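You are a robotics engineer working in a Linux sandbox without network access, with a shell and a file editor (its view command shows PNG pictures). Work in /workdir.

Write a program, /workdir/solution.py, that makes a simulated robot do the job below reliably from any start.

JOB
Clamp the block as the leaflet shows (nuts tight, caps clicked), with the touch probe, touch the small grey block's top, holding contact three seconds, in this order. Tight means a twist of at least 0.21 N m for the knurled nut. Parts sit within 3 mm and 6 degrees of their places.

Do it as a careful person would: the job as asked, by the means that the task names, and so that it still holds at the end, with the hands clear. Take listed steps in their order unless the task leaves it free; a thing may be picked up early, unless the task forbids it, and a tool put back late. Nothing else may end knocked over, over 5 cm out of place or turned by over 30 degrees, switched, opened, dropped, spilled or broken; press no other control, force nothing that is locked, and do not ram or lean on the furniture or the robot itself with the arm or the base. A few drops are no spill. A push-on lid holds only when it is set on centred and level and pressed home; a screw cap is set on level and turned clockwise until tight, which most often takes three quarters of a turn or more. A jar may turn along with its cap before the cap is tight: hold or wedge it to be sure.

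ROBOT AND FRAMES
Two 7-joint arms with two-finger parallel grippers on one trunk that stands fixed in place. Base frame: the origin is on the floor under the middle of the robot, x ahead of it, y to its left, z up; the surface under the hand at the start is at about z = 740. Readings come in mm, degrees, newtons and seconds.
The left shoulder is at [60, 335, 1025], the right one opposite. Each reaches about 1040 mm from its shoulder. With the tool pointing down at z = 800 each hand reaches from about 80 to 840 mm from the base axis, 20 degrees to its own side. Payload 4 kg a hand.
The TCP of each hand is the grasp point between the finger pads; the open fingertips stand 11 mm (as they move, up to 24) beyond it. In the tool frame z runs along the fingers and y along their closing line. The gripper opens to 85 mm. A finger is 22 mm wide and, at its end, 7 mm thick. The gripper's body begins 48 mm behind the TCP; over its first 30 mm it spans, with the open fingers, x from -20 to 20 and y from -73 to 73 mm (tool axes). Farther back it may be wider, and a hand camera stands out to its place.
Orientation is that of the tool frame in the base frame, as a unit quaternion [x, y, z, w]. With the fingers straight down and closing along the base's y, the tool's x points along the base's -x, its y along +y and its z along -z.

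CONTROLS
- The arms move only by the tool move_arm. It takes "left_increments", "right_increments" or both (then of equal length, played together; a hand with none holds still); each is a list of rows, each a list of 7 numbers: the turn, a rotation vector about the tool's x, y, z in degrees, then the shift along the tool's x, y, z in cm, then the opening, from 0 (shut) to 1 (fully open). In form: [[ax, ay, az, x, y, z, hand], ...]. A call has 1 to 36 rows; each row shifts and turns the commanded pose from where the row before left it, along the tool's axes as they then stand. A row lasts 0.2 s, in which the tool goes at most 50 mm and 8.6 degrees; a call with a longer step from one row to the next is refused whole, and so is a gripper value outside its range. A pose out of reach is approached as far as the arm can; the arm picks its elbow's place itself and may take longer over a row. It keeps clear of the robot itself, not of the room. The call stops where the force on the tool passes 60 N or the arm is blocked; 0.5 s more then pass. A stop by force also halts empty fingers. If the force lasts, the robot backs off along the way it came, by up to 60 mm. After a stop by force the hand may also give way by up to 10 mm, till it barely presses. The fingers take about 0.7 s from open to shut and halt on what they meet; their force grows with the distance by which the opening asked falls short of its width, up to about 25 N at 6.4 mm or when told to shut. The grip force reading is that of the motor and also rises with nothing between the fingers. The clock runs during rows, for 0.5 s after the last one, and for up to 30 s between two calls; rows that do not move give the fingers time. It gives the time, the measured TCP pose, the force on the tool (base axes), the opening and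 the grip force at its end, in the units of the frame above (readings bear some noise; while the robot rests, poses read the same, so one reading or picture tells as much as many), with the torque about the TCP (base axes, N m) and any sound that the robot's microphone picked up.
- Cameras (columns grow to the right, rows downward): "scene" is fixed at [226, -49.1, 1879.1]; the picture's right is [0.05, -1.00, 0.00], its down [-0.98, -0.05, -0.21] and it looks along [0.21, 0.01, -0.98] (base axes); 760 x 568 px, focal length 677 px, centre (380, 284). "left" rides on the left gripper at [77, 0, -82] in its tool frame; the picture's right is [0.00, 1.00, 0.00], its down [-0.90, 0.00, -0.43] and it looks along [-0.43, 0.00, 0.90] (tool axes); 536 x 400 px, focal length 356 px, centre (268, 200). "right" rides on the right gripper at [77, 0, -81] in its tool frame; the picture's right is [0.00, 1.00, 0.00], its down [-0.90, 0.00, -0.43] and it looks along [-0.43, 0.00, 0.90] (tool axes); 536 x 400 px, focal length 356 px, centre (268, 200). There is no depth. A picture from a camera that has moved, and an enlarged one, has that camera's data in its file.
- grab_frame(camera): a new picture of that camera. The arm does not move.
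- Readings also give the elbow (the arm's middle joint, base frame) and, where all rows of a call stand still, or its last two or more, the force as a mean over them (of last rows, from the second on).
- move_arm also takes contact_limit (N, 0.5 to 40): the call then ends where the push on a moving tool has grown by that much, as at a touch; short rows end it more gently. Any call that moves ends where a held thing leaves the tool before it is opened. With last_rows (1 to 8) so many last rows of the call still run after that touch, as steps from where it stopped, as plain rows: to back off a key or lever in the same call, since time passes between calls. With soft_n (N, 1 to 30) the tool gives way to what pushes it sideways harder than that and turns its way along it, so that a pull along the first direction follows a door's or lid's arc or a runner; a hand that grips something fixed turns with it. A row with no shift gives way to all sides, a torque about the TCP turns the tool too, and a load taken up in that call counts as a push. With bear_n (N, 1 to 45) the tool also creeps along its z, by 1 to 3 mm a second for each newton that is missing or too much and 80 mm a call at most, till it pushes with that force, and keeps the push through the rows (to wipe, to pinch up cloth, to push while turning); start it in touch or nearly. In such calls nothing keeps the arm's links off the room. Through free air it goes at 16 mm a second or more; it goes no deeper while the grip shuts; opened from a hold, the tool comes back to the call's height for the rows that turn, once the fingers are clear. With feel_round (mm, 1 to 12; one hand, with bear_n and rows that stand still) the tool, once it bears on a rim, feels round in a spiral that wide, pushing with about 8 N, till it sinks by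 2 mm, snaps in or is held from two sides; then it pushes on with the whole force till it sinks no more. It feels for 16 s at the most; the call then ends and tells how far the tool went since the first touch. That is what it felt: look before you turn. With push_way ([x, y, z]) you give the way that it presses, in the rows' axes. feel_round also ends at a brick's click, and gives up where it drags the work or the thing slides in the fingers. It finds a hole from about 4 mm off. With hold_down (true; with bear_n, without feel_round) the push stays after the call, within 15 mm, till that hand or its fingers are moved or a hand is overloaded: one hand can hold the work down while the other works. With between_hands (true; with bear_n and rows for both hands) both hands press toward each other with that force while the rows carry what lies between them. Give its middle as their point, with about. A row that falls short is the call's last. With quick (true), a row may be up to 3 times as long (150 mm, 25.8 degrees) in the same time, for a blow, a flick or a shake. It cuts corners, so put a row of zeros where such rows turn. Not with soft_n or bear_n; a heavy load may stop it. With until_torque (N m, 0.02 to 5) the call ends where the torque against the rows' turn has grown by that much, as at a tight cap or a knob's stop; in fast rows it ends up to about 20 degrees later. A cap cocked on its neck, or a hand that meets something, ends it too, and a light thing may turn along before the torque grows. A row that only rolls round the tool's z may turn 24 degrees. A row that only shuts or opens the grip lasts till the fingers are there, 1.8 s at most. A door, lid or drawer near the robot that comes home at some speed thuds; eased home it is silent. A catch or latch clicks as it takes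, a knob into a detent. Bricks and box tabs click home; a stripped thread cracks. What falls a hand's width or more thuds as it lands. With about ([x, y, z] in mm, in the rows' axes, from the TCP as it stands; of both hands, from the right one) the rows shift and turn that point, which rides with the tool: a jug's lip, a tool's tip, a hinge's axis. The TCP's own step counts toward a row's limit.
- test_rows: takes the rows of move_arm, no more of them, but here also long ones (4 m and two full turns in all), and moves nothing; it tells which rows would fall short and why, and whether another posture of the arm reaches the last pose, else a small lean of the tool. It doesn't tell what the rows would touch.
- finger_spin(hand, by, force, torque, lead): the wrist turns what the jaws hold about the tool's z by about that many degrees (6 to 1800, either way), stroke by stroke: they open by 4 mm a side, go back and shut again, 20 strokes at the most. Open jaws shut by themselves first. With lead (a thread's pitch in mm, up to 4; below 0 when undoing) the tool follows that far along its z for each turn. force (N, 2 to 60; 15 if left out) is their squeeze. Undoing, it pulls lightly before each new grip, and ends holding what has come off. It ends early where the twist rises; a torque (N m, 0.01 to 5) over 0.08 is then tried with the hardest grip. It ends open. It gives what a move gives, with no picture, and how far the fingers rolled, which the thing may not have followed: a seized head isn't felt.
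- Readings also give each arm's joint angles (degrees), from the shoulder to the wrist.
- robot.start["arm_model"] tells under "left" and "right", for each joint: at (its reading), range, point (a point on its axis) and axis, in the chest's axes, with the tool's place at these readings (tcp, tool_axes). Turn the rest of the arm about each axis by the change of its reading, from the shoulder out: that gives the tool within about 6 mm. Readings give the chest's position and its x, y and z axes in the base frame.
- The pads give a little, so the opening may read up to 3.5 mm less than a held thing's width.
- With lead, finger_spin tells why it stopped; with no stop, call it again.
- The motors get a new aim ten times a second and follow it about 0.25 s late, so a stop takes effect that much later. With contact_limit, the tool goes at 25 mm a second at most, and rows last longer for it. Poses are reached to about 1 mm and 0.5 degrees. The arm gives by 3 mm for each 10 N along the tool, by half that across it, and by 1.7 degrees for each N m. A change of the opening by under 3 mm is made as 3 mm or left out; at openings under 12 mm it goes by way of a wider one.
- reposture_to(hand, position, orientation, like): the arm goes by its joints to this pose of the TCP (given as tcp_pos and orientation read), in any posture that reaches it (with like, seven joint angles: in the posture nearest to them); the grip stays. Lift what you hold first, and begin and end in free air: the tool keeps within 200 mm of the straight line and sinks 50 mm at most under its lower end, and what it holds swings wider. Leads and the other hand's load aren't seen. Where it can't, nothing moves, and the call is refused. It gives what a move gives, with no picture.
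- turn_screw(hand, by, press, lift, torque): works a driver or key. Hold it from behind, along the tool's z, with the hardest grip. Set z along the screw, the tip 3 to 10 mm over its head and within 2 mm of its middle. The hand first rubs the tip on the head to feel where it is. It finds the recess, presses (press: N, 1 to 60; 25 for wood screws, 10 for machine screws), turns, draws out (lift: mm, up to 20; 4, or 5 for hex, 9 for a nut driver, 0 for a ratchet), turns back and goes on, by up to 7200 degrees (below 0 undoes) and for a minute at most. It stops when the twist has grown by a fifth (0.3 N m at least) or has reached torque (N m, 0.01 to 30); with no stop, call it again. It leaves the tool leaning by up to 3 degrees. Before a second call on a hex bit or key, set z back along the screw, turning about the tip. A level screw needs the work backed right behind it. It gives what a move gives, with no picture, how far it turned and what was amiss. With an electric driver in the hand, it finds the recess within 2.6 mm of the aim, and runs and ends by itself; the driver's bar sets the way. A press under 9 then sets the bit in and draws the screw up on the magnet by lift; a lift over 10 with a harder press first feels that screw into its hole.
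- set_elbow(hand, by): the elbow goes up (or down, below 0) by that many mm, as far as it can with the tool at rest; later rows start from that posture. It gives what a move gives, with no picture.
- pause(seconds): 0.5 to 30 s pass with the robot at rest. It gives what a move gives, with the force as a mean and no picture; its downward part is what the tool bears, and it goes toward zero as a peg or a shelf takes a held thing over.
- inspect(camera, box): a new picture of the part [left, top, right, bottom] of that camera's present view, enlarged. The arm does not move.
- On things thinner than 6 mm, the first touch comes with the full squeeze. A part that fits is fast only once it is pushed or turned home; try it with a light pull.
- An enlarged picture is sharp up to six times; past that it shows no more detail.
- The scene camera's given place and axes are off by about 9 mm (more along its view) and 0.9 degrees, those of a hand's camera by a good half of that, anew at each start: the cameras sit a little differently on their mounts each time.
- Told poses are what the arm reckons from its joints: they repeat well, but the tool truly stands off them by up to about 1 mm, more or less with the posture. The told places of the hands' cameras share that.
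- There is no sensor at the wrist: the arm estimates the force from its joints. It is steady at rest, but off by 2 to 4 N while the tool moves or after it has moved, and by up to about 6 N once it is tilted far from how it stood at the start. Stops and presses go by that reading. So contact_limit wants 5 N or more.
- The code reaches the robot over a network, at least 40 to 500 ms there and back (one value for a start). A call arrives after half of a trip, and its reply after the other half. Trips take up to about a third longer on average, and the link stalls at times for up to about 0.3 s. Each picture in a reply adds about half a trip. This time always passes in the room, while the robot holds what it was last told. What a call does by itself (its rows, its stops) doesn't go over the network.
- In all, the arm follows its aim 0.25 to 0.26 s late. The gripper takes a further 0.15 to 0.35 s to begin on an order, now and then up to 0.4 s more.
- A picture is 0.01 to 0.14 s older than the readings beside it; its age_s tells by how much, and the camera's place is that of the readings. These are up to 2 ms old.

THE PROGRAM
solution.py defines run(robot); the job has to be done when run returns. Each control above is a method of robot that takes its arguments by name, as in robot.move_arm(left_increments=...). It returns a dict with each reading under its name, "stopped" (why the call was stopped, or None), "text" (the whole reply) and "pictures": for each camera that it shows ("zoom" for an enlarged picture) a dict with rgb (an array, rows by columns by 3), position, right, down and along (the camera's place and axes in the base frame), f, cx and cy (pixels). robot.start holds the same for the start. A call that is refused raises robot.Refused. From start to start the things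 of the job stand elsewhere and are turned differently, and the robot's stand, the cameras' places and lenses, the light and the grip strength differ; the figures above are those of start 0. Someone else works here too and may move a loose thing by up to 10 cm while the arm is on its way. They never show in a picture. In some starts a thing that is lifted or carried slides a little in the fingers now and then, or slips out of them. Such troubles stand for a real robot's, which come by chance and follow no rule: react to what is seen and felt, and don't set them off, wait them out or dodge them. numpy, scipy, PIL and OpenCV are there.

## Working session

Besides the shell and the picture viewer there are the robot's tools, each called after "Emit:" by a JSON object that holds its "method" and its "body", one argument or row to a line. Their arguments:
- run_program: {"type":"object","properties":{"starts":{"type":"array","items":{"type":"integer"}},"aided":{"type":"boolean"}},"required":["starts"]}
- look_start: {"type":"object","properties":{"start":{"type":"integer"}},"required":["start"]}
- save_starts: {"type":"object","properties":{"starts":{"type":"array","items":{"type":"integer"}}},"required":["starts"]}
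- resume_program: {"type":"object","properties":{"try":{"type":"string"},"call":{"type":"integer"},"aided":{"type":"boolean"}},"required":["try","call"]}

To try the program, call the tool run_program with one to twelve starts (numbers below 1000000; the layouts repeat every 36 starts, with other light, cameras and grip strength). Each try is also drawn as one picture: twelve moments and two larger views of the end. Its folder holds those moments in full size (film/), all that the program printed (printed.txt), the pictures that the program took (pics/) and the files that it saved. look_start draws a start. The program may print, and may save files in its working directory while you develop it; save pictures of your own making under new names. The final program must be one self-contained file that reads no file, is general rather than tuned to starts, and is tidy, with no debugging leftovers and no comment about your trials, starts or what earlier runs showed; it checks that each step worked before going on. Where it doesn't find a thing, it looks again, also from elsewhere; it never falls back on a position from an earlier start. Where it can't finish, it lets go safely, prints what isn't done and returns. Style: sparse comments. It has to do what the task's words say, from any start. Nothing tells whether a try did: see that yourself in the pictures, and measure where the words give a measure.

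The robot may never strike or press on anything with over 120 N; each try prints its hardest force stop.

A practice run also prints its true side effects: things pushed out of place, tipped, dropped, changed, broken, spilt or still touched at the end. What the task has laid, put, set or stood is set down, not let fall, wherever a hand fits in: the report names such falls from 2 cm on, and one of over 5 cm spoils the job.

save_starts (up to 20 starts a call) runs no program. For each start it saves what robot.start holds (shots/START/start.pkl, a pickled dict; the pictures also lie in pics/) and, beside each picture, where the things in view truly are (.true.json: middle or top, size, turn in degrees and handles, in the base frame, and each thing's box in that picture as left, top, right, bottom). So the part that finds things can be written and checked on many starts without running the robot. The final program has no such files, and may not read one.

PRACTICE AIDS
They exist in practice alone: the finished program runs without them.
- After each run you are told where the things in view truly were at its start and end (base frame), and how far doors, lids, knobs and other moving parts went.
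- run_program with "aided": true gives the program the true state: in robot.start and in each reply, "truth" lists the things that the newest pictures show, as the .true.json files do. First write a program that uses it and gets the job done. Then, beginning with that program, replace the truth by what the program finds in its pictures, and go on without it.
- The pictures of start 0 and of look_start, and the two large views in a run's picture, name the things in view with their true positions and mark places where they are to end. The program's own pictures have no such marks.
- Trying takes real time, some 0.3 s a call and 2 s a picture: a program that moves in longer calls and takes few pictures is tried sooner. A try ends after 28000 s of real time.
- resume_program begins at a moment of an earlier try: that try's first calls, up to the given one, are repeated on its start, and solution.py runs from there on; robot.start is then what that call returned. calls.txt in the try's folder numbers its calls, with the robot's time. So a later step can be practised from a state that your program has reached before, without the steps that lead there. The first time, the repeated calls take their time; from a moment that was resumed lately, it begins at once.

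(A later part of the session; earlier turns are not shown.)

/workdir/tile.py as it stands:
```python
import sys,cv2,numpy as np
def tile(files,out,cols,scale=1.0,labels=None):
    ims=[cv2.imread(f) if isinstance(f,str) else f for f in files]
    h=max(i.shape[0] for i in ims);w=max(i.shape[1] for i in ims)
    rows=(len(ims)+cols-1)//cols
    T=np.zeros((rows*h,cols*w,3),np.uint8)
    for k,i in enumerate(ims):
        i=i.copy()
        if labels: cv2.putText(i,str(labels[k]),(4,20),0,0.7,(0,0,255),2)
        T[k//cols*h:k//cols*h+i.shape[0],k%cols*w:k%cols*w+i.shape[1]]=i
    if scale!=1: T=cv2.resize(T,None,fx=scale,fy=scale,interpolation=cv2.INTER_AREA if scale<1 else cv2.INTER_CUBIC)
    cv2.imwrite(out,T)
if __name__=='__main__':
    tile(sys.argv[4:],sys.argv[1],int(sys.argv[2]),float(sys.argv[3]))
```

Emit:
{"method": "run_program", "body": {
  "starts": [201,214,227,240,253,266,279,292,305,318]
}}

```text
start 201: the program ran to its end; ended at 1518 s after 666 calls; force stops 0; side effects: none; picture: runs/022_start201/film.png
truly, at the start (base frame, mm): locating pin middle [650.0, 217.0, 757.0], turned 70.0 degrees; locating pin middle [485.0, 206.0, 760.0], turned -99.0 degrees; locating pin middle [492.0, 70.0, 760.0], turned 69.0 degrees; locating pin middle [439.0, 353.0, 760.0], turned -97.0 degrees; copper chill plate middle [535.0, -138.0, 755.0], turned -90.0 degrees; small grey block middle [671.0, -284.0, 778.0], turned -140.0 degrees; heel post middle [442.0, 109.0, 753.0], turned 164.0 degrees; brass bush middle [625.0, 118.0, 764.0], turned -176.0 degrees; small strap clamp middle [332.0, -102.0, 746.0], turned 4.0 degrees; thick washer middle [614.0, 251.0, 767.0], turned 90.0 degrees; heel post middle [736.0, 30.0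, 753.0], turned -128.0 degrees; brass bush middle [427.0, 399.0, 746.0], turned 164.0 degrees; small strap clamp middle [709.0, -112.0, 746.0], turned -127.0 degrees; thick washer middle [614.0, 297.0, 767.0], turned 90.0 degrees; knurled nut middle [580.0, 103.0, 766.0], turned -118.0 degrees; spatter cap middle [566.0, 10.0, 766.0], turned 65.0 degrees
truly, at the end (base frame, mm): locating pin middle [560.0, 45.0, 763.0], turned 29.0 degrees; locating pin middle [630.0, 45.0, 763.0], turned -129.0 degrees; locating pin middle [630.0, 115.0, 763.0], turned 84.0 degrees; locating pin middle [560.0, 115.0, 763.0], turned -142.0 degrees; copper chill plate middle [596.0, 81.0, 761.0], turned -90.0 degrees; small grey block middle [595.0, 80.0, 795.0], turned -89.0 degrees; heel post middle [595.0, 185.0, 756.0], turned 118.0 degrees; small strap clamp middle [595.0, 157.0, 776.0], turned 89.0 degrees; thick washer middle [595.0, 10.0, 784.0], turned 63.0 degrees; heel post middle [595.0, -25.0, 756.0], turned -98.0 degrees; small strap clamp middle [595.0, 4.0, 776.0], turned -90.0 degrees; thick washer middle [595.0, 150.0, 784.0], turned 91.0 degrees; knurled nut middle [595.0, 10.0, 794.0], turned 165.0 degrees; spatter cap middle [595.0, 150.0, 815.0], turned 62.0 degrees; knurled nut middle [595.0, 150.0, 794.0], turned -18.0 degrees; spatter cap middle [595.0, 10.0, 815.0], turned 73.0 degrees

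start 214: the program ran to its end; ended at 1311 s after 558 calls; force stops 0; side effects: none; picture: runs/022_start214/film.png
truly, at the start (base frame, mm): locating pin middle [535.0, 165.0, 760.0], turned 34.0 degrees; locating pin middle [471.0, 131.0, 748.0], turned -90.0 degrees; locating pin middle [486.0, 27.0, 760.0], turned 127.0 degrees; locating pin middle [696.0, 120.0, 760.0], turned -28.0 degrees; copper chill plate middle [552.0, -188.0, 755.0], turned -89.0 degrees; small grey block middle [683.0, -159.0, 778.0], turned -108.0 degrees; heel post middle [661.0, 169.0, 753.0], turned 143.0 degrees; brass bush middle [610.0, 83.0, 764.0], turned -137.0 degrees; small strap clamp middle [777.0, -201.0, 746.0], turned 101.0 degrees; thick washer middle [614.0, 201.0, 767.0], turned 90.0 degrees; heel post middle [409.0, 220.0, 753.0], turned 143.0 degrees; brass bush middle [562.0, 65.0, 764.0], turned 20.0 degrees; small strap clamp middle [715.0, -186.0, 746.0], turned 74.0 degrees; thick washer middle [614.0, 247.0, 767.0], turned 90.0 degrees; knurled nut middle [750.0, 293.0, 748.0], turned 136.0 degrees; spatter cap middle [718.0, 375.0, 748.0], turned 86.0 degrees
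truly, at the end (base frame, mm): locating pin middle [630.0, -5.0, 763.0], turned 4.0 degrees; locating pin middle [560.0, -5.0, 763.0], turned 57.0 degrees; locating pin middle [560.0, 65.0, 763.0], turned 126.0 degrees; locating pin middle [630.0, 65.0, 763.0], turned -43.0 degrees; copper chill plate middle [596.0, 31.0, 761.0], turned -90.0 degrees; small grey block middle [595.0, 31.0, 795.0], turned -90.0 degrees; heel post middle [595.0, -75.0, 756.0], turned 83.0 degrees; small strap clamp middle [595.0, -46.0, 776.0], turned -90.0 degrees; thick washer middle [595.0, 100.0, 784.0], turned 62.0 degrees; heel post middle [595.0, 135.0, 756.0], turned 98.0 degrees; brass bush middle [595.0, -40.0, 764.0], turned 4.0 degrees; small strap clamp middle [595.0, 107.0, 776.0], turned 89.0 degrees; thick washer middle [595.0, -40.0, 784.0], turned 54.0 degrees; knurled nut middle [595.0, -40.0, 794.0], turned 45.0 degrees; spatter cap middle [595.0, 100.0, 815.0], turned 8.0 degrees; knurled nut middle [595.0, 100.0, 794.0], turned -29.0 degrees

start 227: the program ran to its end; ended at 1571 s after 656 calls; force stops 0; side effects: none; picture: runs/022_start227/film.png
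truly, at the start (base frame, mm): locating pin middle [415.0, 351.0, 748.0], turned 93.0 degrees; locating pin middle [672.0, 405.0, 760.0], turned -133.0 degrees; locating pin middle [689.0, 254.0, 760.0], turned 38.0 degrees; locating pin middle [301.0, 274.0, 760.0], turned 16.0 degrees; copper chill plate middle [509.0, -190.0, 755.0], turned -85.0 degrees; small grey block middle [720.0, -319.0, 771.0], turned -21.0 degrees; heel post middle [682.0, 295.0, 753.0], turned 96.0 degrees; brass bush middle [648.0, 194.0, 746.0], turned 46.0 degrees; small strap clamp middle [424.0, -10.0, 746.0], turned 85.0 degrees; thick washer middle [564.0, 201.0, 767.0], turned 90.0 degrees; heel post middle [439.0, 186.0, 753.0], turned -137.0 degrees; brass bush middle [570.0, 315.0, 764.0], turned 121.0 degrees; small strap clamp middle [648.0, -175.0, 746.0], turned 106.0 degrees; thick washer middle [564.0, 247.0, 767.0], turned 90.0 degrees; knurled nut middle [648.0, 73.0, 751.0], turned -52.0 degrees; spatter cap middle [492.0, 24.0, 766.0], turned 116.0 degrees
truly, at the end (base frame, mm): locating pin middle [510.0, -5.0, 763.0], turned -166.0 degrees; locating pin middle [580.0, -5.0, 763.0], turned -118.0 degrees; locating pin middle [580.0, 65.0, 763.0], turned 8.0 degrees; locating pin middle [510.0, 66.0, 763.0], turned -13.0 degrees; copper chill plate middle [546.0, 31.0, 761.0], turned -90.0 degrees; small grey block middle [545.0, 30.0, 795.0], turned 90.0 degrees; heel post middle [545.0, 135.0, 756.0], turned 36.0 degrees; brass bush middle [545.0, -39.0, 764.0], turned 15.0 degrees; small strap clamp middle [545.0, 107.0, 776.0], turned 90.0 degrees; thick washer middle [545.0, 100.0, 784.0], turned 63.0 degrees; heel post middle [545.0, -75.0, 756.0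], turned 141.0 degrees; brass bush middle [545.0, 100.0, 764.0], turned -30.0 degrees; small strap clamp middle [546.0, -47.0, 776.0], turned -90.0 degrees; thick washer middle [545.0, -40.0, 784.0], turned 63.0 degrees; knurled nut middle [545.0, -40.0, 794.0], turned 141.0 degrees; spatter cap middle [545.0, -40.0, 815.0], turned 86.0 degrees

start 240: the program ran to its end; ended at 1893 s after 684 calls; force stops 0; side effects: none; picture: runs/022_start240/film.png
truly, at the start (base frame, mm): locating pin middle [461.0, 144.0, 760.0], turned -132.0 degrees; locating pin middle [493.0, 320.0, 760.0], turned 132.0 degrees; locating pin middle [497.0, 276.0, 760.0], turned -167.0 degrees; locating pin middle [779.0, 46.0, 760.0], turned 101.0 degrees; copper chill plate middle [585.0, -238.0, 755.0], turned -90.0 degrees; small grey block middle [505.0, 9.0, 771.0], turned 81.0 degrees; heel post middle [763.0, 237.0, 753.0], turned -36.0 degrees; brass bush middle [499.0, 188.0, 746.0], turned -130.0 degrees; small strap clamp middle [770.0, -167.0, 746.0], turned 119.0 degrees; thick washer middle [664.0, 151.0, 767.0], turned 90.0 degrees; heel post middle [439.0, 236.0, 753.0], turned 126.0 degrees; brass bush middle [604.0, 239.0, 764.0], turned 154.0 degrees; small strap clamp middle [802.0, -313.0, 746.0], turned -94.0 degrees; thick washer middle [664.0, 197.0, 767.0], turned 90.0 degrees; knurled nut middle [562.0, 386.0, 748.0], turned 101.0 degrees; spatter cap middle [608.0, -55.0, 766.0], turned -38.0 degrees
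truly, at the end (base frame, mm): locating pin middle [610.0, 15.0, 763.0], turned -146.0 degrees; locating pin middle [680.0, 16.0, 763.0], turned 95.0 degrees; locating pin middle [610.0, -55.0, 763.0], turned 178.0 degrees; locating pin middle [680.0, -54.0, 763.0], turned 71.0 degrees; copper chill plate middle [645.0, -19.0, 761.0], turned -90.0 degrees; small grey block middle [644.0, -19.0, 795.0], turned 90.0 degrees; brass bush middle [645.0, 50.0, 764.0], turned -145.0 degrees; small strap clamp middle [646.0, 57.0, 776.0], turned 84.0 degrees; brass bush middle [645.0, -90.0, 764.0], turned 65.0 degrees; small strap clamp middle [645.0, -96.0, 776.0], turned -90.0 degrees; thick washer middle [645.0, -90.0, 784.0], turned 79.0 degrees; knurled nut middle [645.0, 50.0, 794.0], turned 4.0 degrees; spatter cap middle [645.0, 50.0, 815.0], turned 60.0 degrees; touch probe middle [462.0, -293.0, 753.0], turned -42.0 degrees; orange hose middle [512.0, -503.0, 744.0]; yellow hose middle [512.0, -459.0, 744.0]

start 253: the program ran to its end; ended at 1489 s after 673 calls; force stops 0; side effects: none; picture: runs/022_start253/film.png
truly, at the start (base frame, mm): locating pin middle [695.0, 253.0, 760.0], turned 62.0 degrees; locating pin middle [732.0, 293.0, 760.0], turned -40.0 degrees; locating pin middle [421.0, 228.0, 760.0], turned 123.0 degrees; locating pin middle [828.0, 292.0, 760.0], turned 136.0 degrees; copper chill plate middle [540.0, -135.0, 755.0], turned -91.0 degrees; small grey block middle [690.0, -138.0, 773.0], turned 116.0 degrees; heel post middle [482.0, 85.0, 753.0], turned 85.0 degrees; brass bush middle [483.0, 271.0, 746.0], turned 148.0 degrees; small strap clamp middle [445.0, -6.0, 746.0], turned -101.0 degrees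; thick washer middle [614.0, 251.0, 767.0], turned 90.0 degrees; heel post middle [446.0, 149.0, 753.0], turned 147.0 degrees; brass bush middle [577.0, 94.0, 764.0], turned -158.0 degrees; small strap clamp middle [729.0, -88.0, 746.0], turned -38.0 degrees; thick washer middle [614.0, 297.0, 767.0], turned 90.0 degrees; knurled nut middle [738.0, 59.0, 748.0], turned -111.0 degrees; spatter cap middle [561.0, -3.0, 766.0], turned -125.0 degrees
truly, at the end (base frame, mm): locating pin middle [630.0, 45.0, 763.0], turned 15.0 degrees; locating pin middle [630.0, 115.0, 763.0], turned -55.0 degrees; small grey block middle [594.0, 82.0, 795.0], turned -90.0 degrees; small strap clamp middle [595.0, 157.0, 776.0], turned 90.0 degrees; knurled nut middle [595.0, 10.0, 794.0], turned -130.0 degrees; knurled nut middle [595.0, 150.0, 794.0], turned 94.0 degrees; spatter cap middle [595.0, 150.0, 815.0], turned -175.0 degrees; touch probe middle [718.0, -249.0, 753.0], turned -72.0 degrees; black hose middle [462.0, -447.0, 744.0]; orange hose middle [462.0, -403.0, 744.0]; yellow hose middle [462.0, -359.0, 744.0]; black hose plug middle [610.0, -447.0, 747.0], turned 90.0 degrees; orange hose plug middle [610.0, -403.0, 747.0], turned 90.0 degrees; black hose plug middle [314.0, -447.0, 747.0], turned 90.0 degrees; white hose middle [462.0, -315.0, 744.0]; orange hose plug middle [314.0, -403.0, 747.0], turned 90.0 degrees

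start 266: the program ran to its end; ended at 1533 s after 617 calls; force stops 0; side effects: none; picture: runs/022_start266/film.png
truly, at the start (base frame, mm): locating pin middle [294.0, 210.0, 760.0], turned 4.0 degrees; locating pin middle [382.0, 217.0, 760.0], turned -144.0 degrees; locating pin middle [644.0, 239.0, 760.0], turned -16.0 degrees; locating pin middle [647.0, 86.0, 760.0], turned -152.0 degrees; copper chill plate middle [485.0, -138.0, 755.0], turned -90.0 degrees; small grey block middle [762.0, -255.0, 782.0], turned 115.0 degrees; heel post middle [648.0, 339.0, 753.0], turned 120.0 degrees; brass bush middle [412.0, 74.0, 746.0], turned 9.0 degrees; small strap clamp middle [368.0, -196.0, 746.0], turned -92.0 degrees; thick washer middle [564.0, 251.0, 767.0], turned 90.0 degrees; heel post middle [395.0, 33.0, 753.0], turned 93.0 degrees; brass bush middle [450.0, 225.0, 746.0], turned -150.0 degrees; small strap clamp middle [772.0, -237.0, 746.0], turned 165.0 degrees; thick washer middle [564.0, 297.0, 767.0], turned 90.0 degrees; knurled nut middle [498.0, 337.0, 766.0], turned 158.0 degrees; spatter cap middle [646.0, 417.0, 748.0], turned 77.0 degrees
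truly, at the end (base frame, mm): locating pin middle [510.0, 115.0, 763.0], turned -3.0 degrees; locating pin middle [510.0, 46.0, 763.0], turned -145.0 degrees; locating pin middle [580.0, 115.0, 763.0], turned -32.0 degrees; locating pin middle [580.0, 45.0, 763.0], turned -167.0 degrees; copper chill plate middle [546.0, 78.0, 761.0], turned -89.0 degrees; small grey block middle [544.0, 81.0, 795.0], turned -89.0 degrees; heel post middle [545.0, -25.0, 756.0], turned 60.0 degrees; small strap clamp middle [545.0, 157.0, 776.0], turned 89.0 degrees; heel post middle [545.0, 185.0, 756.0], turned 63.0 degrees; brass bush middle [545.0, 10.0, 764.0], turned -107.0 degrees; small strap clamp middle [545.0, 4.0, 776.0], turned -90.0 degrees; thick washer middle [545.0, 150.0, 784.0], turned 90.0 degrees; knurled nut middle [545.0, 150.0, 794.0], turned 89.0 degrees; spatter cap middle [545.0, 150.0, 815.0], turned 32.0 degrees; knurled nut middle [545.0, 10.0, 794.0], turned 176.0 degrees; spatter cap middle [545.0, 10.0, 815.0], turned -8.0 degrees

start 279: the program ran to its end; ended at 1257 s after 556 calls; force stops 0; side effects: none; picture: runs/022_start279/film.png
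truly, at the start (base frame, mm): locating pin middle [457.0, 45.0, 760.0], turned 56.0 degrees; locating pin middle [419.0, 78.0, 760.0], turned -46.0 degrees; locating pin middle [515.0, 164.0, 760.0], turned -87.0 degrees; locating pin middle [427.0, 369.0, 760.0], turned -10.0 degrees; copper chill plate middle [537.0, -191.0, 755.0], turned -92.0 degrees; small grey block middle [434.0, -174.0, 771.0], turned -4.0 degrees; heel post middle [427.0, 261.0, 753.0], turned -52.0 degrees; brass bush middle [749.0, 142.0, 746.0], turned -100.0 degrees; small strap clamp middle [673.0, -335.0, 746.0], turned 109.0 degrees; thick washer middle [614.0, 201.0, 767.0], turned 90.0 degrees; heel post middle [748.0, 313.0, 753.0], turned -147.0 degrees; brass bush middle [492.0, 198.0, 746.0], turned -116.0 degrees; small strap clamp middle [735.0, -192.0, 746.0], turned -69.0 degrees; thick washer middle [614.0, 247.0, 767.0], turned 90.0 degrees; knurled nut middle [531.0, 110.0, 766.0], turned 179.0 degrees; spatter cap middle [709.0, 167.0, 748.0], turned 17.0 degrees
truly, at the end (base frame, mm): locating pin middle [560.0, -5.0, 763.0], turned 56.0 degrees; locating pin middle [630.0, 65.0, 763.0], turned -46.0 degrees; locating pin middle [630.0, -5.0, 763.0], turned -117.0 degrees; locating pin middle [560.0, 65.0, 763.0], turned -55.0 degrees; copper chill plate middle [595.0, 30.0, 761.0], turned -90.0 degrees; small grey block middle [595.0, 31.0, 795.0], turned 90.0 degrees; heel post middle [595.0, -75.0, 756.0], turned -111.0 degrees; small strap clamp middle [595.0, -47.0, 776.0], turned -90.0 degrees; thick washer middle [595.0, 100.0, 784.0], turned 61.0 degrees; heel post middle [595.0, 135.0, 756.0], turned 153.0 degrees; brass bush middle [595.0, -40.0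, 764.0], turned -160.0 degrees; small strap clamp middle [595.0, 107.0, 776.0], turned 90.0 degrees; thick washer middle [595.0, -40.0, 784.0], turned 60.0 degrees; knurled nut middle [595.0, -40.0, 794.0], turned 77.0 degrees; spatter cap middle [595.0, 100.0, 815.0], turned 4.0 degrees; knurled nut middle [595.0, 100.0, 794.0], turned -143.0 degrees

start 292: the program ran to its end; ended at 1467 s after 608 calls; force stops 0; side effects: none; picture: runs/022_start292/film.png
truly, at the start (base frame, mm): locating pin middle [418.0, 240.0, 748.0], turned 93.0 degrees; locating pin middle [598.0, 470.0, 760.0], turned 38.0 degrees; locating pin middle [424.0, 290.0, 760.0], turned -167.0 degrees; locating pin middle [375.0, 361.0, 760.0], turned 170.0 degrees; copper chill plate middle [510.0, -91.0, 755.0], turned -90.0 degrees; small grey block middle [652.0, -140.0, 783.0], turned -164.0 degrees; heel post middle [588.0, -24.0, 757.0], turned 10.0 degrees; brass bush middle [423.0, 417.0, 746.0], turned 163.0 degrees; small strap clamp middle [309.0, 38.0, 746.0], turned 128.0 degrees; thick washer middle [564.0, 301.0, 767.0], turned 90.0 degrees; heel post middle [405.0, 112.0, 753.0], turned 137.0 degrees; brass bush middle [512.0, 214.0, 764.0], turned -122.0 degrees; small strap clamp middle [643.0, -147.0, 746.0], turned -94.0 degrees; thick washer middle [564.0, 347.0, 767.0], turned 90.0 degrees; knurled nut middle [534.0, 404.0, 766.0], turned 134.0 degrees; spatter cap middle [641.0, 297.0, 748.0], turned 125.0 degrees
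truly, at the end (base frame, mm): locating pin middle [510.0, 96.0, 763.0], turned -138.0 degrees; locating pin middle [580.0, 166.0, 763.0], turned 23.0 degrees; locating pin middle [510.0, 165.0, 763.0], turned 125.0 degrees; copper chill plate middle [545.0, 130.0, 761.0], turned -90.0 degrees; small grey block middle [545.0, 130.0, 795.0], turned -90.0 degrees; heel post middle [545.0, 26.0, 756.0], turned 40.0 degrees; brass bush middle [545.0, 60.0, 764.0], turned 115.0 degrees; small strap clamp middle [544.0, 208.0, 776.0], turned 89.0 degrees; thick washer middle [545.0, 60.0, 784.0], turned 44.0 degrees; heel post middle [545.0, 235.0, 756.0], turned 92.0 degrees; small strap clamp middle [545.0, 53.0, 776.0], turned -90.0 degrees; thick washer middle [545.0, 200.0, 784.0], turned 90.0 degrees; knurled nut middle [545.0, 60.0, 794.0], turned 31.0 degrees; spatter cap middle [545.0, 60.0, 815.0], turned 64.0 degrees; knurled nut middle [545.0, 200.0, 794.0], turned 52.0 degrees; spatter cap middle [545.0, 200.0, 815.0], turned 47.0 degrees

start 305: the program ran to its end; ended at 1929 s after 912 calls; force stops 0; side effects: none; picture: runs/022_start305/film.png
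truly, at the start (base frame, mm): locating pin middle [474.0, 43.0, 760.0], turned -24.0 degrees; locating pin middle [775.0, 69.0, 760.0], turned -77.0 degrees; locating pin middle [418.0, 167.0, 760.0], turned -156.0 degrees; locating pin middle [583.0, 125.0, 760.0], turned -162.0 degrees; copper chill plate middle [585.0, -238.0, 755.0], turned -90.0 degrees; small grey block middle [694.0, -330.0, 773.0], turned 23.0 degrees; heel post middle [460.0, 278.0, 753.0], turned 179.0 degrees; brass bush middle [624.0, -105.0, 764.0], turned -22.0 degrees; small strap clamp middle [816.0, -310.0, 746.0], turned 71.0 degrees; thick washer middle [664.0, 151.0, 767.0], turned 90.0 degrees; heel post middle [759.0, 257.0, 753.0], turned 62.0 degrees; brass bush middle [755.0, 145.0, 746.0], turned -171.0 degrees; small strap clamp middle [422.0, -85.0, 746.0], turned -160.0 degrees; thick washer middle [664.0, 197.0, 767.0], turned 90.0 degrees; knurled nut middle [569.0, 226.0, 766.0], turned 109.0 degrees; spatter cap middle [704.0, 66.0, 766.0], turned 23.0 degrees
truly, at the end (base frame, mm): locating pin middle [680.0, 15.0, 763.0], turned -24.0 degrees; locating pin middle [610.0, -55.0, 763.0], turned -156.0 degrees; locating pin middle [610.0, 15.0, 763.0], turned 168.0 degrees; copper chill plate middle [645.0, -19.0, 761.0], turned -90.0 degrees; small grey block middle [646.0, -20.0, 795.0], turned 90.0 degrees; heel post middle [645.0, 86.0, 756.0], turned 132.0 degrees; small strap clamp middle [645.0, -96.0, 776.0], turned -91.0 degrees; thick washer middle [644.0, 50.0, 784.0], turned 64.0 degrees; small strap clamp middle [645.0, 57.0, 776.0], turned 90.0 degrees; thick washer middle [645.0, -89.0, 784.0], turned 77.0 degrees; knurled nut middle [645.0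, 50.0, 794.0], turned 37.0 degrees; spatter cap middle [645.0, -90.0, 815.0], turned -28.0 degrees; knurled nut middle [645.0, -90.0, 794.0], turned -34.0 degrees; spatter cap middle [645.0, 50.0, 815.0], turned 4.0 degrees; touch probe middle [561.0, -360.0, 754.0], turned -125.0 degrees; orange hose middle [512.0, -503.0, 744.0]

start 318: the program ran to its end; ended at 1823 s after 861 calls; force stops 0; side effects: none; picture: runs/022_start318/film.png
truly, at the start (base frame, mm): locating pin middle [421.0, 129.0, 760.0], turned -153.0 degrees; locating pin middle [418.0, 348.0, 748.0], turned 89.0 degrees; locating pin middle [671.0, 173.0, 748.0], turned -88.0 degrees; locating pin middle [371.0, 301.0, 760.0], turned -160.0 degrees; copper chill plate middle [495.0, -186.0, 755.0], turned -86.0 degrees; small grey block middle [390.0, 5.0, 771.0], turned -39.0 degrees; heel post middle [669.0, -65.0, 753.0], turned -64.0 degrees; brass bush middle [608.0, 201.0, 764.0], turned 132.0 degrees; small strap clamp middle [680.0, -225.0, 746.0], turned -55.0 degrees; thick washer middle [564.0, 201.0, 767.0], turned 90.0 degrees; heel post middle [666.0, 6.0, 753.0], turned -83.0 degrees; brass bush middle [516.0, -18.0, 764.0], turned -1.0 degrees; small strap clamp middle [407.0, -93.0, 746.0], turned -159.0 degrees; thick washer middle [564.0, 247.0, 767.0], turned 90.0 degrees; knurled nut middle [661.0, 246.0, 748.0], turned 150.0 degrees; spatter cap middle [492.0, 100.0, 766.0], turned 171.0 degrees
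truly, at the end (base frame, mm): locating pin middle [580.0, 65.0, 763.0], turned -153.0 degrees; locating pin middle [510.0, -5.0, 763.0], turned -158.0 degrees; locating pin middle [510.0, 65.0, 763.0], turned -61.0 degrees; locating pin middle [580.0, -5.0, 763.0], turned -154.0 degrees; copper chill plate middle [545.0, 31.0, 761.0], turned -90.0 degrees; small grey block middle [545.0, 30.0, 795.0], turned -89.0 degrees; brass bush middle [545.0, 100.0, 764.0], turned 116.0 degrees; small strap clamp middle [544.0, 108.0, 776.0], turned 90.0 degrees; thick washer middle [545.0, 100.0, 784.0], turned 62.0 degrees; heel post middle [545.0, 135.0, 756.0], turned -128.0 degrees; small strap clamp middle [546.0, -46.0, 776.0], turned -90.0 degrees; thick washer middle [545.0, -40.0, 784.0], turned 63.0 degrees; knurled nut middle [545.0, 100.0, 794.0], turned 76.0 degrees; spatter cap middle [545.0, 100.0, 815.0], turned 176.0 degrees; knurled nut middle [545.0, -40.0, 794.0], turned 122.0 degrees; spatter cap middle [545.0, -40.0, 815.0], turned -110.0 degrees
```

```bash
cd /workdir; for d in runs/022_*; do echo "== $d: $(wc -c < $d/printed.txt) bytes printed; $(ls $d | tr '\n' ' ')"; cat $d/printed.txt; done; head -5 runs/022_start201/calls.txt; grep -n -i 'spin\|pause' runs/022_start201/calls.txt | cut -c1-250; ls runs/022_start201/film
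```

```text
== runs/022_start201: 0 bytes printed; calls.txt film film.png pics printed.txt solution.py 
== runs/022_start214: 0 bytes printed; calls.txt film film.png pics printed.txt solution.py 
== runs/022_start227: 0 bytes printed; calls.txt film film.png pics printed.txt solution.py 
== runs/022_start240: 0 bytes printed; calls.txt film film.png pics printed.txt solution.py 
== runs/022_start253: 0 bytes printed; calls.txt film film.png pics printed.txt solution.py 
== runs/022_start266: 0 bytes printed; calls.txt film film.png pics printed.txt solution.py 
== runs/022_start279: 0 bytes printed; calls.txt film film.png pics printed.txt solution.py 
== runs/022_start292: 0 bytes printed; calls.txt film film.png pics printed.txt solution.py 
== runs/022_start305: 0 bytes printed; calls.txt film film.png pics printed.txt solution.py 
== runs/022_start318: 0 bytes printed; calls.txt film film.png pics printed.txt solution.py 
1 7.5 s reposture_to
2 14.3 s reposture_to
3 17.1 s move_arm
4 17.2 s grab_frame
5 23.1 s move_arm
496:496 936.9 s finger_spin
498:498 1011.4 s finger_spin
500:500 1064.8 s finger_spin
526:526 1167.6 s finger_spin
528:528 1228.7 s finger_spin
530:530 1296.2 s finger_spin
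594:594 1390.3 s pause
600:600 1399.3 s pause
606:606 1408.4 s pause
636:636 1466.9 s pause
638:638 1470.8 s pause
640:640 1472.8 s pause
642:642 1474.8 s pause
644:644 1476.7 s pause
646:646 1478.7 s pause
647:647 1480.3 s pause
648:648 1482.0 s pause
649:649 1483.6 s pause
650:650 1485.2 s pause
00_0s.png
01_40s.png
02_78s.png
03_154s.png
04_234s.png
05_332s.png
06_411s.png
07_573s.png
08_812s.png
09_1065s.png
10_1296s.png
11_1518s.png
```

View /workdir/runs/022_start253/film.png

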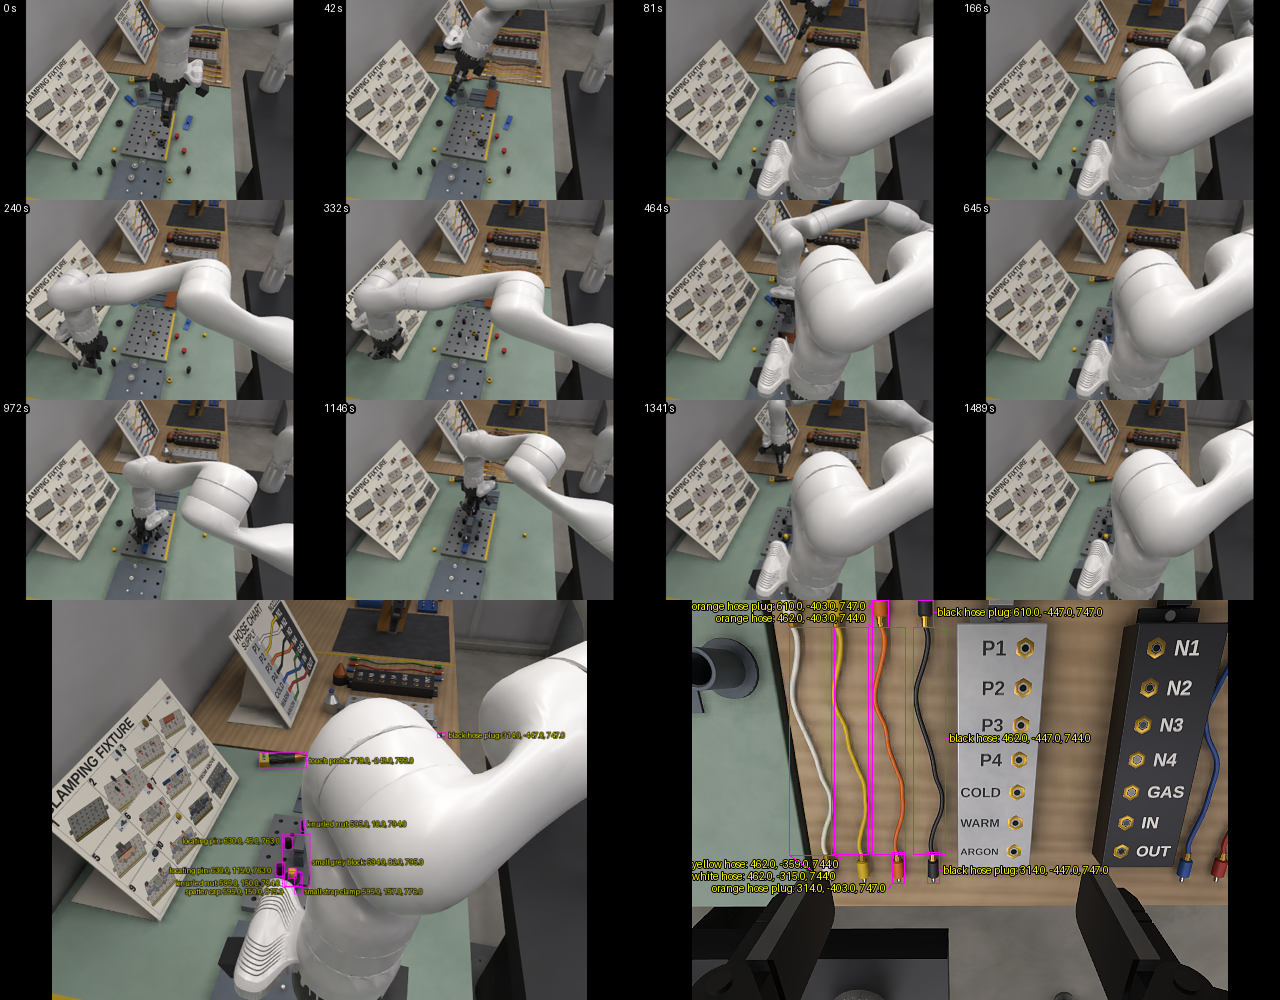

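```bash
cd /workdir; ls runs/022_start253/pics | tail -24; ls runs/022_start253/pics | wc -l; tail -45 runs/022_start253/calls.txt | tr '\n' ';'; cat runs/022_start253/pics/$(ls runs/022_start253/pics | grep json | tail -1) | head -c 900
```

```text
666_zoom.json
666_zoom.png
674_zoom.json
674_zoom.png
675_left.json
675_left.png
695_zoom.json
695_zoom.png
702_zoom.json
702_zoom.png
704_zoom.json
704_zoom.png
706_zoom.json
706_zoom.png
709_zoom.json
709_zoom.png
716_zoom.json
716_zoom.png
723_zoom.json
723_zoom.png
725_zoom.json
725_zoom.png
727_zoom.json
727_zoom.png
340
629 1408.2 s pause;630 1409.1 s move_arm;631 1410.3 s pause;632 1411.2 s move_arm;633 1412.3 s pause;634 1414.0 s pause;635 1415.7 s pause;636 1417.4 s pause;637 1419.0 s pause;638 1420.3 s move_arm;639 1425.3 s move_arm;640 1425.4 s inspect;641 1427.2 s move_arm;642 1431.9 s move_arm;643 1433.2 s move_arm;644 1434.5 s move_arm;645 1435.8 s move_arm;646 1438.8 s move_arm;647 1439.0 s inspect;648 1441.0 s move_arm;649 1441.2 s inspect;650 1445.0 s move_arm;651 1445.2 s inspect;652 1449.5 s move_arm;653 1453.4 s move_arm;654 1453.6 s inspect;655 1455.0 s move_arm;656 1457.1 s move_arm;657 1458.4 s move_arm;658 1459.9 s move_arm;659 1461.2 s move_arm;660 1464.3 s move_arm;661 1464.5 s inspect;662 1466.4 s move_arm;663 1468.5 s move_arm;664 1469.8 s move_arm;665 1471.0 s move_arm;666 1472.3 s move_arm;667 1474.5 s move_arm;668 1474.7 s inspect;669 1477.1 s move_arm;670 1477.3 s inspect;671 1483.1 s move_arm;672 1483.3 s inspect;673 1488.5 s move_arm;{"position": [582.1, -328.3, 969.9], "right": [0.6093, -0.7906, 0.0607], "down": [-0.737, -0.5928, -0.3247], "along": [0.2927, 0.1531, -0.9439], "f": 651.1, "cx": 256.1, "cy": 365.9, "age_s": 0.039}
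```

```bash
cd /workdir; cat > endsheet.py <<'EOF'
import sys,glob,os
from PIL import Image,ImageDraw
runs=sorted(glob.glob(f'runs/{sys.argv[1]}_*'))
tiles=[]
for r in runs:
    ps=sorted(glob.glob(r+'/pics/*.png'),key=lambda f:int(os.path.basename(f).split('_')[0]))
    wide=[p for p in ps if 'zoom' not in p][-1]
    im=Image.open(wide).convert('RGB'); ImageDraw.Draw(im).text((4,4),r[5:]+' '+os.path.basename(wide),fill=(255,255,0)); tiles.append(im)
W=3; H=(len(tiles)+W-1)//W
sheet=Image.new('RGB',(536*W,400*H))
for i,t in enumerate(tiles): sheet.paste(t,(536*(i%W),400*(i//W)))
sheet.save('v/a.png')
for r in runs:
    L=[l.split() for l in open(r+'/calls.txt')]
    spins=[l[1] for l in L if l[3]=='finger_spin']
    seq=''.join('p' if l[3]=='pause' else '.' for l in L)
    i=seq.rfind('ppppp'); 
    print(r,'spins',len(spins),'pauses',seq.count('p'),'hold',float(L[i+4][1])-float(L[i][1]) if i>0 else None, 'first-pause after last spin',float(L[seq.find('p')][1])>float(spins[-1]))
EOF
python3 endsheet.py 022
```

```text
runs/022_start201 spins 6 pauses 13 hold 6.5 first-pause after last spin True
runs/022_start214 spins 7 pauses 9 hold 6.599999999999909 first-pause after last spin True
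runs/022_start227 spins 6 pauses 10 hold 7.2000000000000455 first-pause after last spin True
runs/022_start240 spins 11 pauses 11 hold 6.900000000000091 first-pause after last spin True
runs/022_start253 spins 6 pauses 10 hold 6.7000000000000455 first-pause after last spin True
runs/022_start266 spins 6 pauses 10 hold 7.100000000000136 first-pause after last spin True
runs/022_start279 spins 7 pauses 11 hold 6.399999999999864 first-pause after last spin True
runs/022_start292 spins 6 pauses 10 hold 6.2999999999999545 first-pause after last spin True
runs/022_start305 spins 6 pauses 10 hold 6.600000000000136 first-pause after last spin True
runs/022_start318 spins 6 pauses 11 hold 6.2999999999999545 first-pause after last spin True
```

View /workdir/v/a.png

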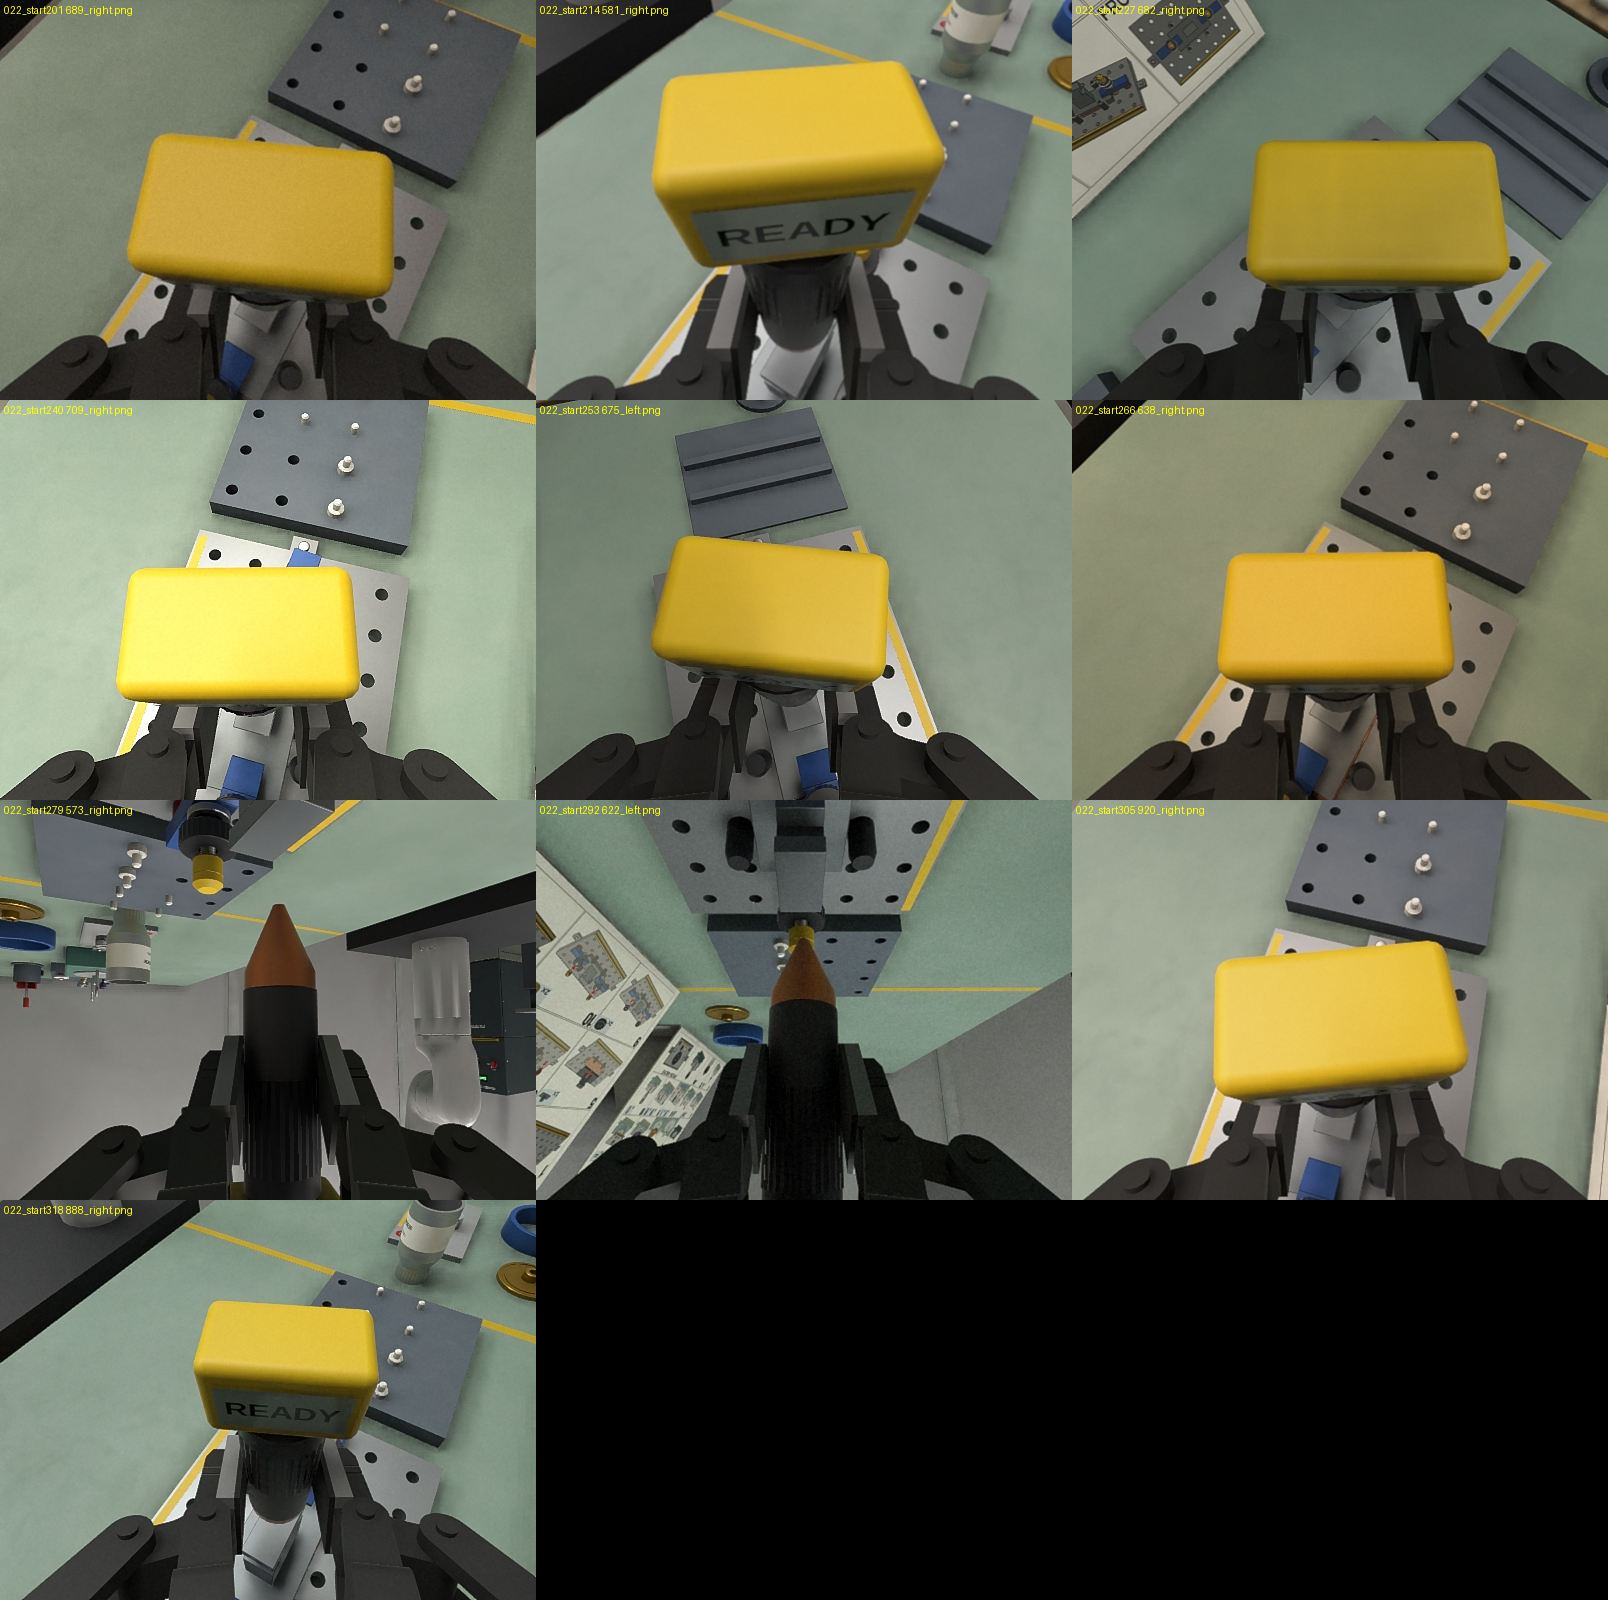

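```bash
cd /workdir; grep -n finger_spin runs/022_start240/calls.txt | cut -d: -f2 | tr '\n' ';'; echo; awk '$1>=440 && $1<=600' runs/022_start240/calls.txt | awk '{printf "%s:%s %s; ", $1,$2,substr($4,1,6)}'; ls runs/022_start240/pics/*.png | tail -60 | xargs -n1 basename | tr '\n' ' '; cat devsol.py; cat sm
```

```text
515 989.7 s finger_spin;517 1063.4 s finger_spin;519 1131.3 s finger_spin;521 1204.1 s finger_spin;523 1279.0 s finger_spin;525 1344.7 s finger_spin;545 1441.7 s finger_spin;547 1486.7 s finger_spin;586 1617.1 s finger_spin;588 1678.0 s finger_spin;590 1746.2 s finger_spin;
440:804.8 move_a; 441:806.9 move_a; 442:808.0 move_a; 443:808.2 inspec; 444:808.8 grab_f; 445:810.4 move_a; 446:812.5 move_a; 447:814.9 move_a; 448:816.2 move_a; 449:817.5 move_a; 450:818.8 move_a; 451:820.0 move_a; 452:820.9 move_a; 453:821.1 inspec; 454:828.8 move_a; 455:829.1 inspec; 456:830.5 move_a; 457:832.1 move_a; 458:833.4 move_a; 459:834.9 move_a; 460:836.0 move_a; 461:838.6 move_a; 462:838.8 inspec; 463:840.5 move_a; 464:842.6 move_a; 465:844.4 move_a; 466:845.7 move_a; 467:847.0 move_a; 468:849.1 move_a; 469:849.3 inspec; 470:851.5 move_a; 471:851.7 inspec; 472:855.2 move_a; 473:855.4 inspec; 474:861.0 move_a; 475:864.8 move_a; 476:865.0 inspec; 477:866.7 move_a; 478:868.0 move_a; 479:869.3 move_a; 480:870.8 move_a; 481:872.1 move_a; 482:874.2 move_a; 483:875.4 move_a; 484:875.6 inspec; 485:876.1 grab_f; 486:877.7 move_a; 487:879.8 move_a; 488:882.6 move_a; 489:884.3 move_a; 490:885.6 move_a; 491:886.9 move_a; 492:887.9 move_a; 493:888.8 move_a; 494:889.0 inspec; 495:893.3 move_a; 496:893.6 inspec; 497:897.7 move_a; 498:897.9 inspec; 499:903.4 move_a; 500:906.0 move_a; 501:906.2 inspec; 502:907.9 move_a; 503:909.4 move_a; 504:911.2 move_a; 505:912.8 move_a; 506:914.1 move_a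; 507:917.0 move_a; 508:918.1 move_a; 509:918.3 inspec; 510:918.9 grab_f; 511:920.4 move_a; 512:922.5 move_a; 513:924.8 move_a; 514:926.5 move_a; 515:989.7 finger; 516:990.6 move_a; 517:1063.4 finger; 518:1064.5 move_a; 519:1131.3 finger; 520:1132.2 move_a; 521:1204.1 finger; 522:1205.0 move_a; 523:1279.0 finger; 524:1280.0 move_a; 525:1344.7 finger; 526:1345.6 move_a; 527:1346.6 move_a; 528:1347.9 move_a; 529:1348.8 move_a; 530:1349.7 move_a; 531:1350.0 inspec; 532:1353.4 move_a; 533:1353.6 inspec; 534:1356.1 move_a; 535:1356.3 inspec; 536:1359.4 move_a; 537:1359.6 inspec; 538:1368.5 move_a; 539:1368.8 inspec; 540:1370.1 move_a; 541:1371.8 move_a; 542:1373.1 move_a; 543:1374.0 move_a; 544:1375.2 move_a; 545:1441.7 finger; 546:1442.8 move_a; 547:1486.7 finger; 548:1487.6 move_a; 549:1488.9 move_a; 550:1489.9 move_a; 551:1490.8 move_a; 552:1491.0 inspec; 553:1499.0 move_a; 554:1499.2 inspec; 555:1500.7 move_a; 556:1502.4 move_a; 557:1504.2 move_a; 558:1505.7 move_a; 559:1506.9 move_a; 560:1509.2 move_a; 561:1509.4 inspec; 562:1511.2 move_a; 563:1513.4 move_a; 564:1514.7 move_a; 565:1516.0 move_a; 566:1517.3 move_a; 567:1521.2 move_a; 568:1521.4 inspec; 569:1525.2 move_a; 570:1525.5 inspec; 571:1529.4 move_a; 572:1533.5 move_a; 573:1533.7 inspec; 574:1535.4 move_a; 575:1536.9 move_a; 576:1538.8 move_a; 577:1540.3 move_a; 578:1541.8 move_a; 579:1543.9 move_a; 580:1545.0 move_a; 581:1545.2 inspec; 582:1545.7 grab_f; 583:1547.3 move_a; 584:1549.5 move_a; 585:1552.1 move_a; 586:1617.1 finger; 587:1618.2 move_a; 588:1678.0 finger; 589:1679.1 move_a; 590:1746.2 finger; 591:1747.2 move_a; 592:1748.5 move_a; 593:1749.4 move_a; 594:1750.3 move_a; 595:1750.6 inspec; 596:1754.7 move_a; 597:1758.6 move_a; 598:1758.8 inspec; 599:1760.5 move_a; 600:1762.5 move_a; 413_zoom.png 415_zoom.png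 423_zoom.png 424_left.png 434_zoom.png 437_zoom.png 451_zoom.png 453_zoom.png 455_zoom.png 458_zoom.png 466_zoom.png 467_right.png 476_zoom.png 479_zoom.png 488_zoom.png 489_left.png 498_zoom.png 500_zoom.png 507_zoom.png 515_zoom.png 517_zoom.png 519_zoom.png 522_zoom.png 530_zoom.png 531_right.png 541_zoom.png 543_zoom.png 545_zoom.png 548_zoom.png 556_zoom.png 557_left.png 584_zoom.png 586_zoom.png 588_zoom.png 590_zoom.png 592_zoom.png 606_zoom.png 608_zoom.png 615_zoom.png 623_zoom.png 625_zoom.png 628_zoom.png 636_zoom.png 637_right.png 652_zoom.png 655_zoom.png 663_zoom.png 664_left.png 673_zoom.png 678_zoom.png 686_zoom.png 687_right.png 696_zoom.png 699_zoom.png 708_zoom.png 709_right.png 730_zoom.png 737_zoom.png 739_zoom.png 741_zoom.png import sys; sys.path.insert(0,'/workdir')
import rig, sol, traceback
def run(robot):
    try: sol.run(rig.begin(robot))
    except Exception: print(traceback.format_exc())
#!/bin/bash
for d in runs/$1_*; do echo "== $d held $(grep -c '[0-9] held ' $d/log.txt) snap $(grep -c 'heard: snap' $d/log.txt) tight $(grep -c 'torque asked' $d/log.txt) thud $(grep -c 'thud' $d/log.txt)"; grep -E 'MISHAP|Not done|Error|While|off track' $d/log.txt | cut -c1-170; done
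```

```bash
cd /workdir; cp devsol.py solution.py; cat lg; sed -n 1,80p rig.py
```

```text
#!/bin/bash
grep -E '^[0-9]+ [0-9]+/|Error|Mishap|NOT' runs/$1/log.txt | grep -v ' time: ' | sed -E 's/stopped in row ([0-9]+) \((left|right) hand\): /STOP\1 /; s/; the commanded pose [a-z ,'"'"']*//; s/the force on the tool changed by as much as was asked/touch/; s/ +/ /g; s/\[ /[/g; s/^([0-9]+) ([0-9]+)\/[0-9]+\/[0-9]+/\1 \2/' | cut -c1-${2:-200}
"""dev harness: logging, pictures, checkpoints"""
import os; os.environ['OPENBLAS_NUM_THREADS']='1'
import sys,time,pickle,io,traceback
import sol
from sol import *
from dev import draw
from tile import tile
cv2.setNumThreads(1)
np.set_printoptions(precision=2,suppress=True,linewidth=200)
SH={v.name:v for v in vars(sol).values() if isinstance(v,Shape)}
Thing.__repr__=lambda t:'<%s %s t%d h%d m%.2f>'%(t.shape.name.split()[-1],np.round(t.middle,1).tolist(),t.tilt,heading(t.pose[:3,0] if t.shape.turns and t.shape is not PROBE else t.pose[:3,2]),t.match)
def hoprepr(h):
    if h.arm is None: return 'NO_HOP'
    f=lambda o:'(c%.1f yaw%d tilt%d open%.0f rise%.1f)'%(o.cost,heading(o.tool[:3,0]),angle(o.tool[:3,2],-Z),o.opening,o.rise)
    return '%.1f %s grip %d c%.1f %s %s -> %s %s'%(h.cost,h.arm.side,angle(h.grip.tool[:3,2],-Z),h.grip.cost,h.start,f(h.pick),h.end,f(h.place))
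Hop.__repr__=hoprepr
class Spy:
    def __init__(s,robot,n=0): s._r=robot; s.start=robot.start; s.Refused=robot.Refused; s.n=n; s.t=0; s.truth={}
    def __getattr__(s,name):
        def call(**kw):
            s.n+=1; o=getattr(s._r,name)(**kw); s.t=o.get('time',s.t)
            if 'truth' in o: s.truth=o['truth']['things'] if isinstance(o['truth'],dict) else o['truth']
            for l in o['text'].splitlines():
                if 'sound' in l.lower() or 'heard' in l.lower(): note('   >>',l)
            return o
        return call
R=None; T0=time.time(); NP=[0]
def pack(v):
    w=View.__new__(View); w.__dict__.update({k:x for k,x in v.__dict__.items() if k not in('light','contrast','tones')})
    w.free=w.free.astype(np.uint8); w.plain=w.plain.astype(np.float16); return w
def unpack(v):
    v.free=v.free.astype(np.float32); v.plain=v.plain.astype(np.float32); return v
def note(*a,show=None):
    tag=''
    if show:
        views,things,pt,r=show; NP[0]+=1; tag='[n%03d]'%NP[0]; os.makedirs('n',exist_ok=True)
        tile([draw(v,things,crop=None if pt is None else (pt,r,300)) for v in views],'n/%03d.jpg'%NP[0],4)
        dump(([pack(v) for v in views],things,pt,a[0]),'n/%03d.pkl'%NP[0])
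    print('%d %.0f/%.0f/%.0f'%(R.n,R.t,time.time()-T0,time.process_time()) if R else '',*a,tag,flush=True)
sol.note=note
class P(pickle.Pickler):
    def persistent_id(s,o):
        if isinstance(o,Shape) and SH.get(o.name) is o: return o.name
        if isinstance(o,Spy): return 'robot'
class U(pickle.Unpickler):
    def persistent_load(s,k): return R if k=='robot' else SH[k]
def dump(o,f):
    with open(f,'wb') as h: P(h).dump(o)
def load(f): return U(open(f,'rb')).load()
def begin(robot,n=0):
    global R
    R=Spy(robot,n); sys.stdout=open('log.txt','w'); return R
def checkpoint(job,extra=None):
    dump((job,extra),'c%d.pkl'%R.n); note('== checkpoint',R.n)
sol.checkpoint=checkpoint
def restore(robot,run,n):
    begin(robot,n); return load('/workdir/runs/%s/c%d.pkl'%(run,n))
```

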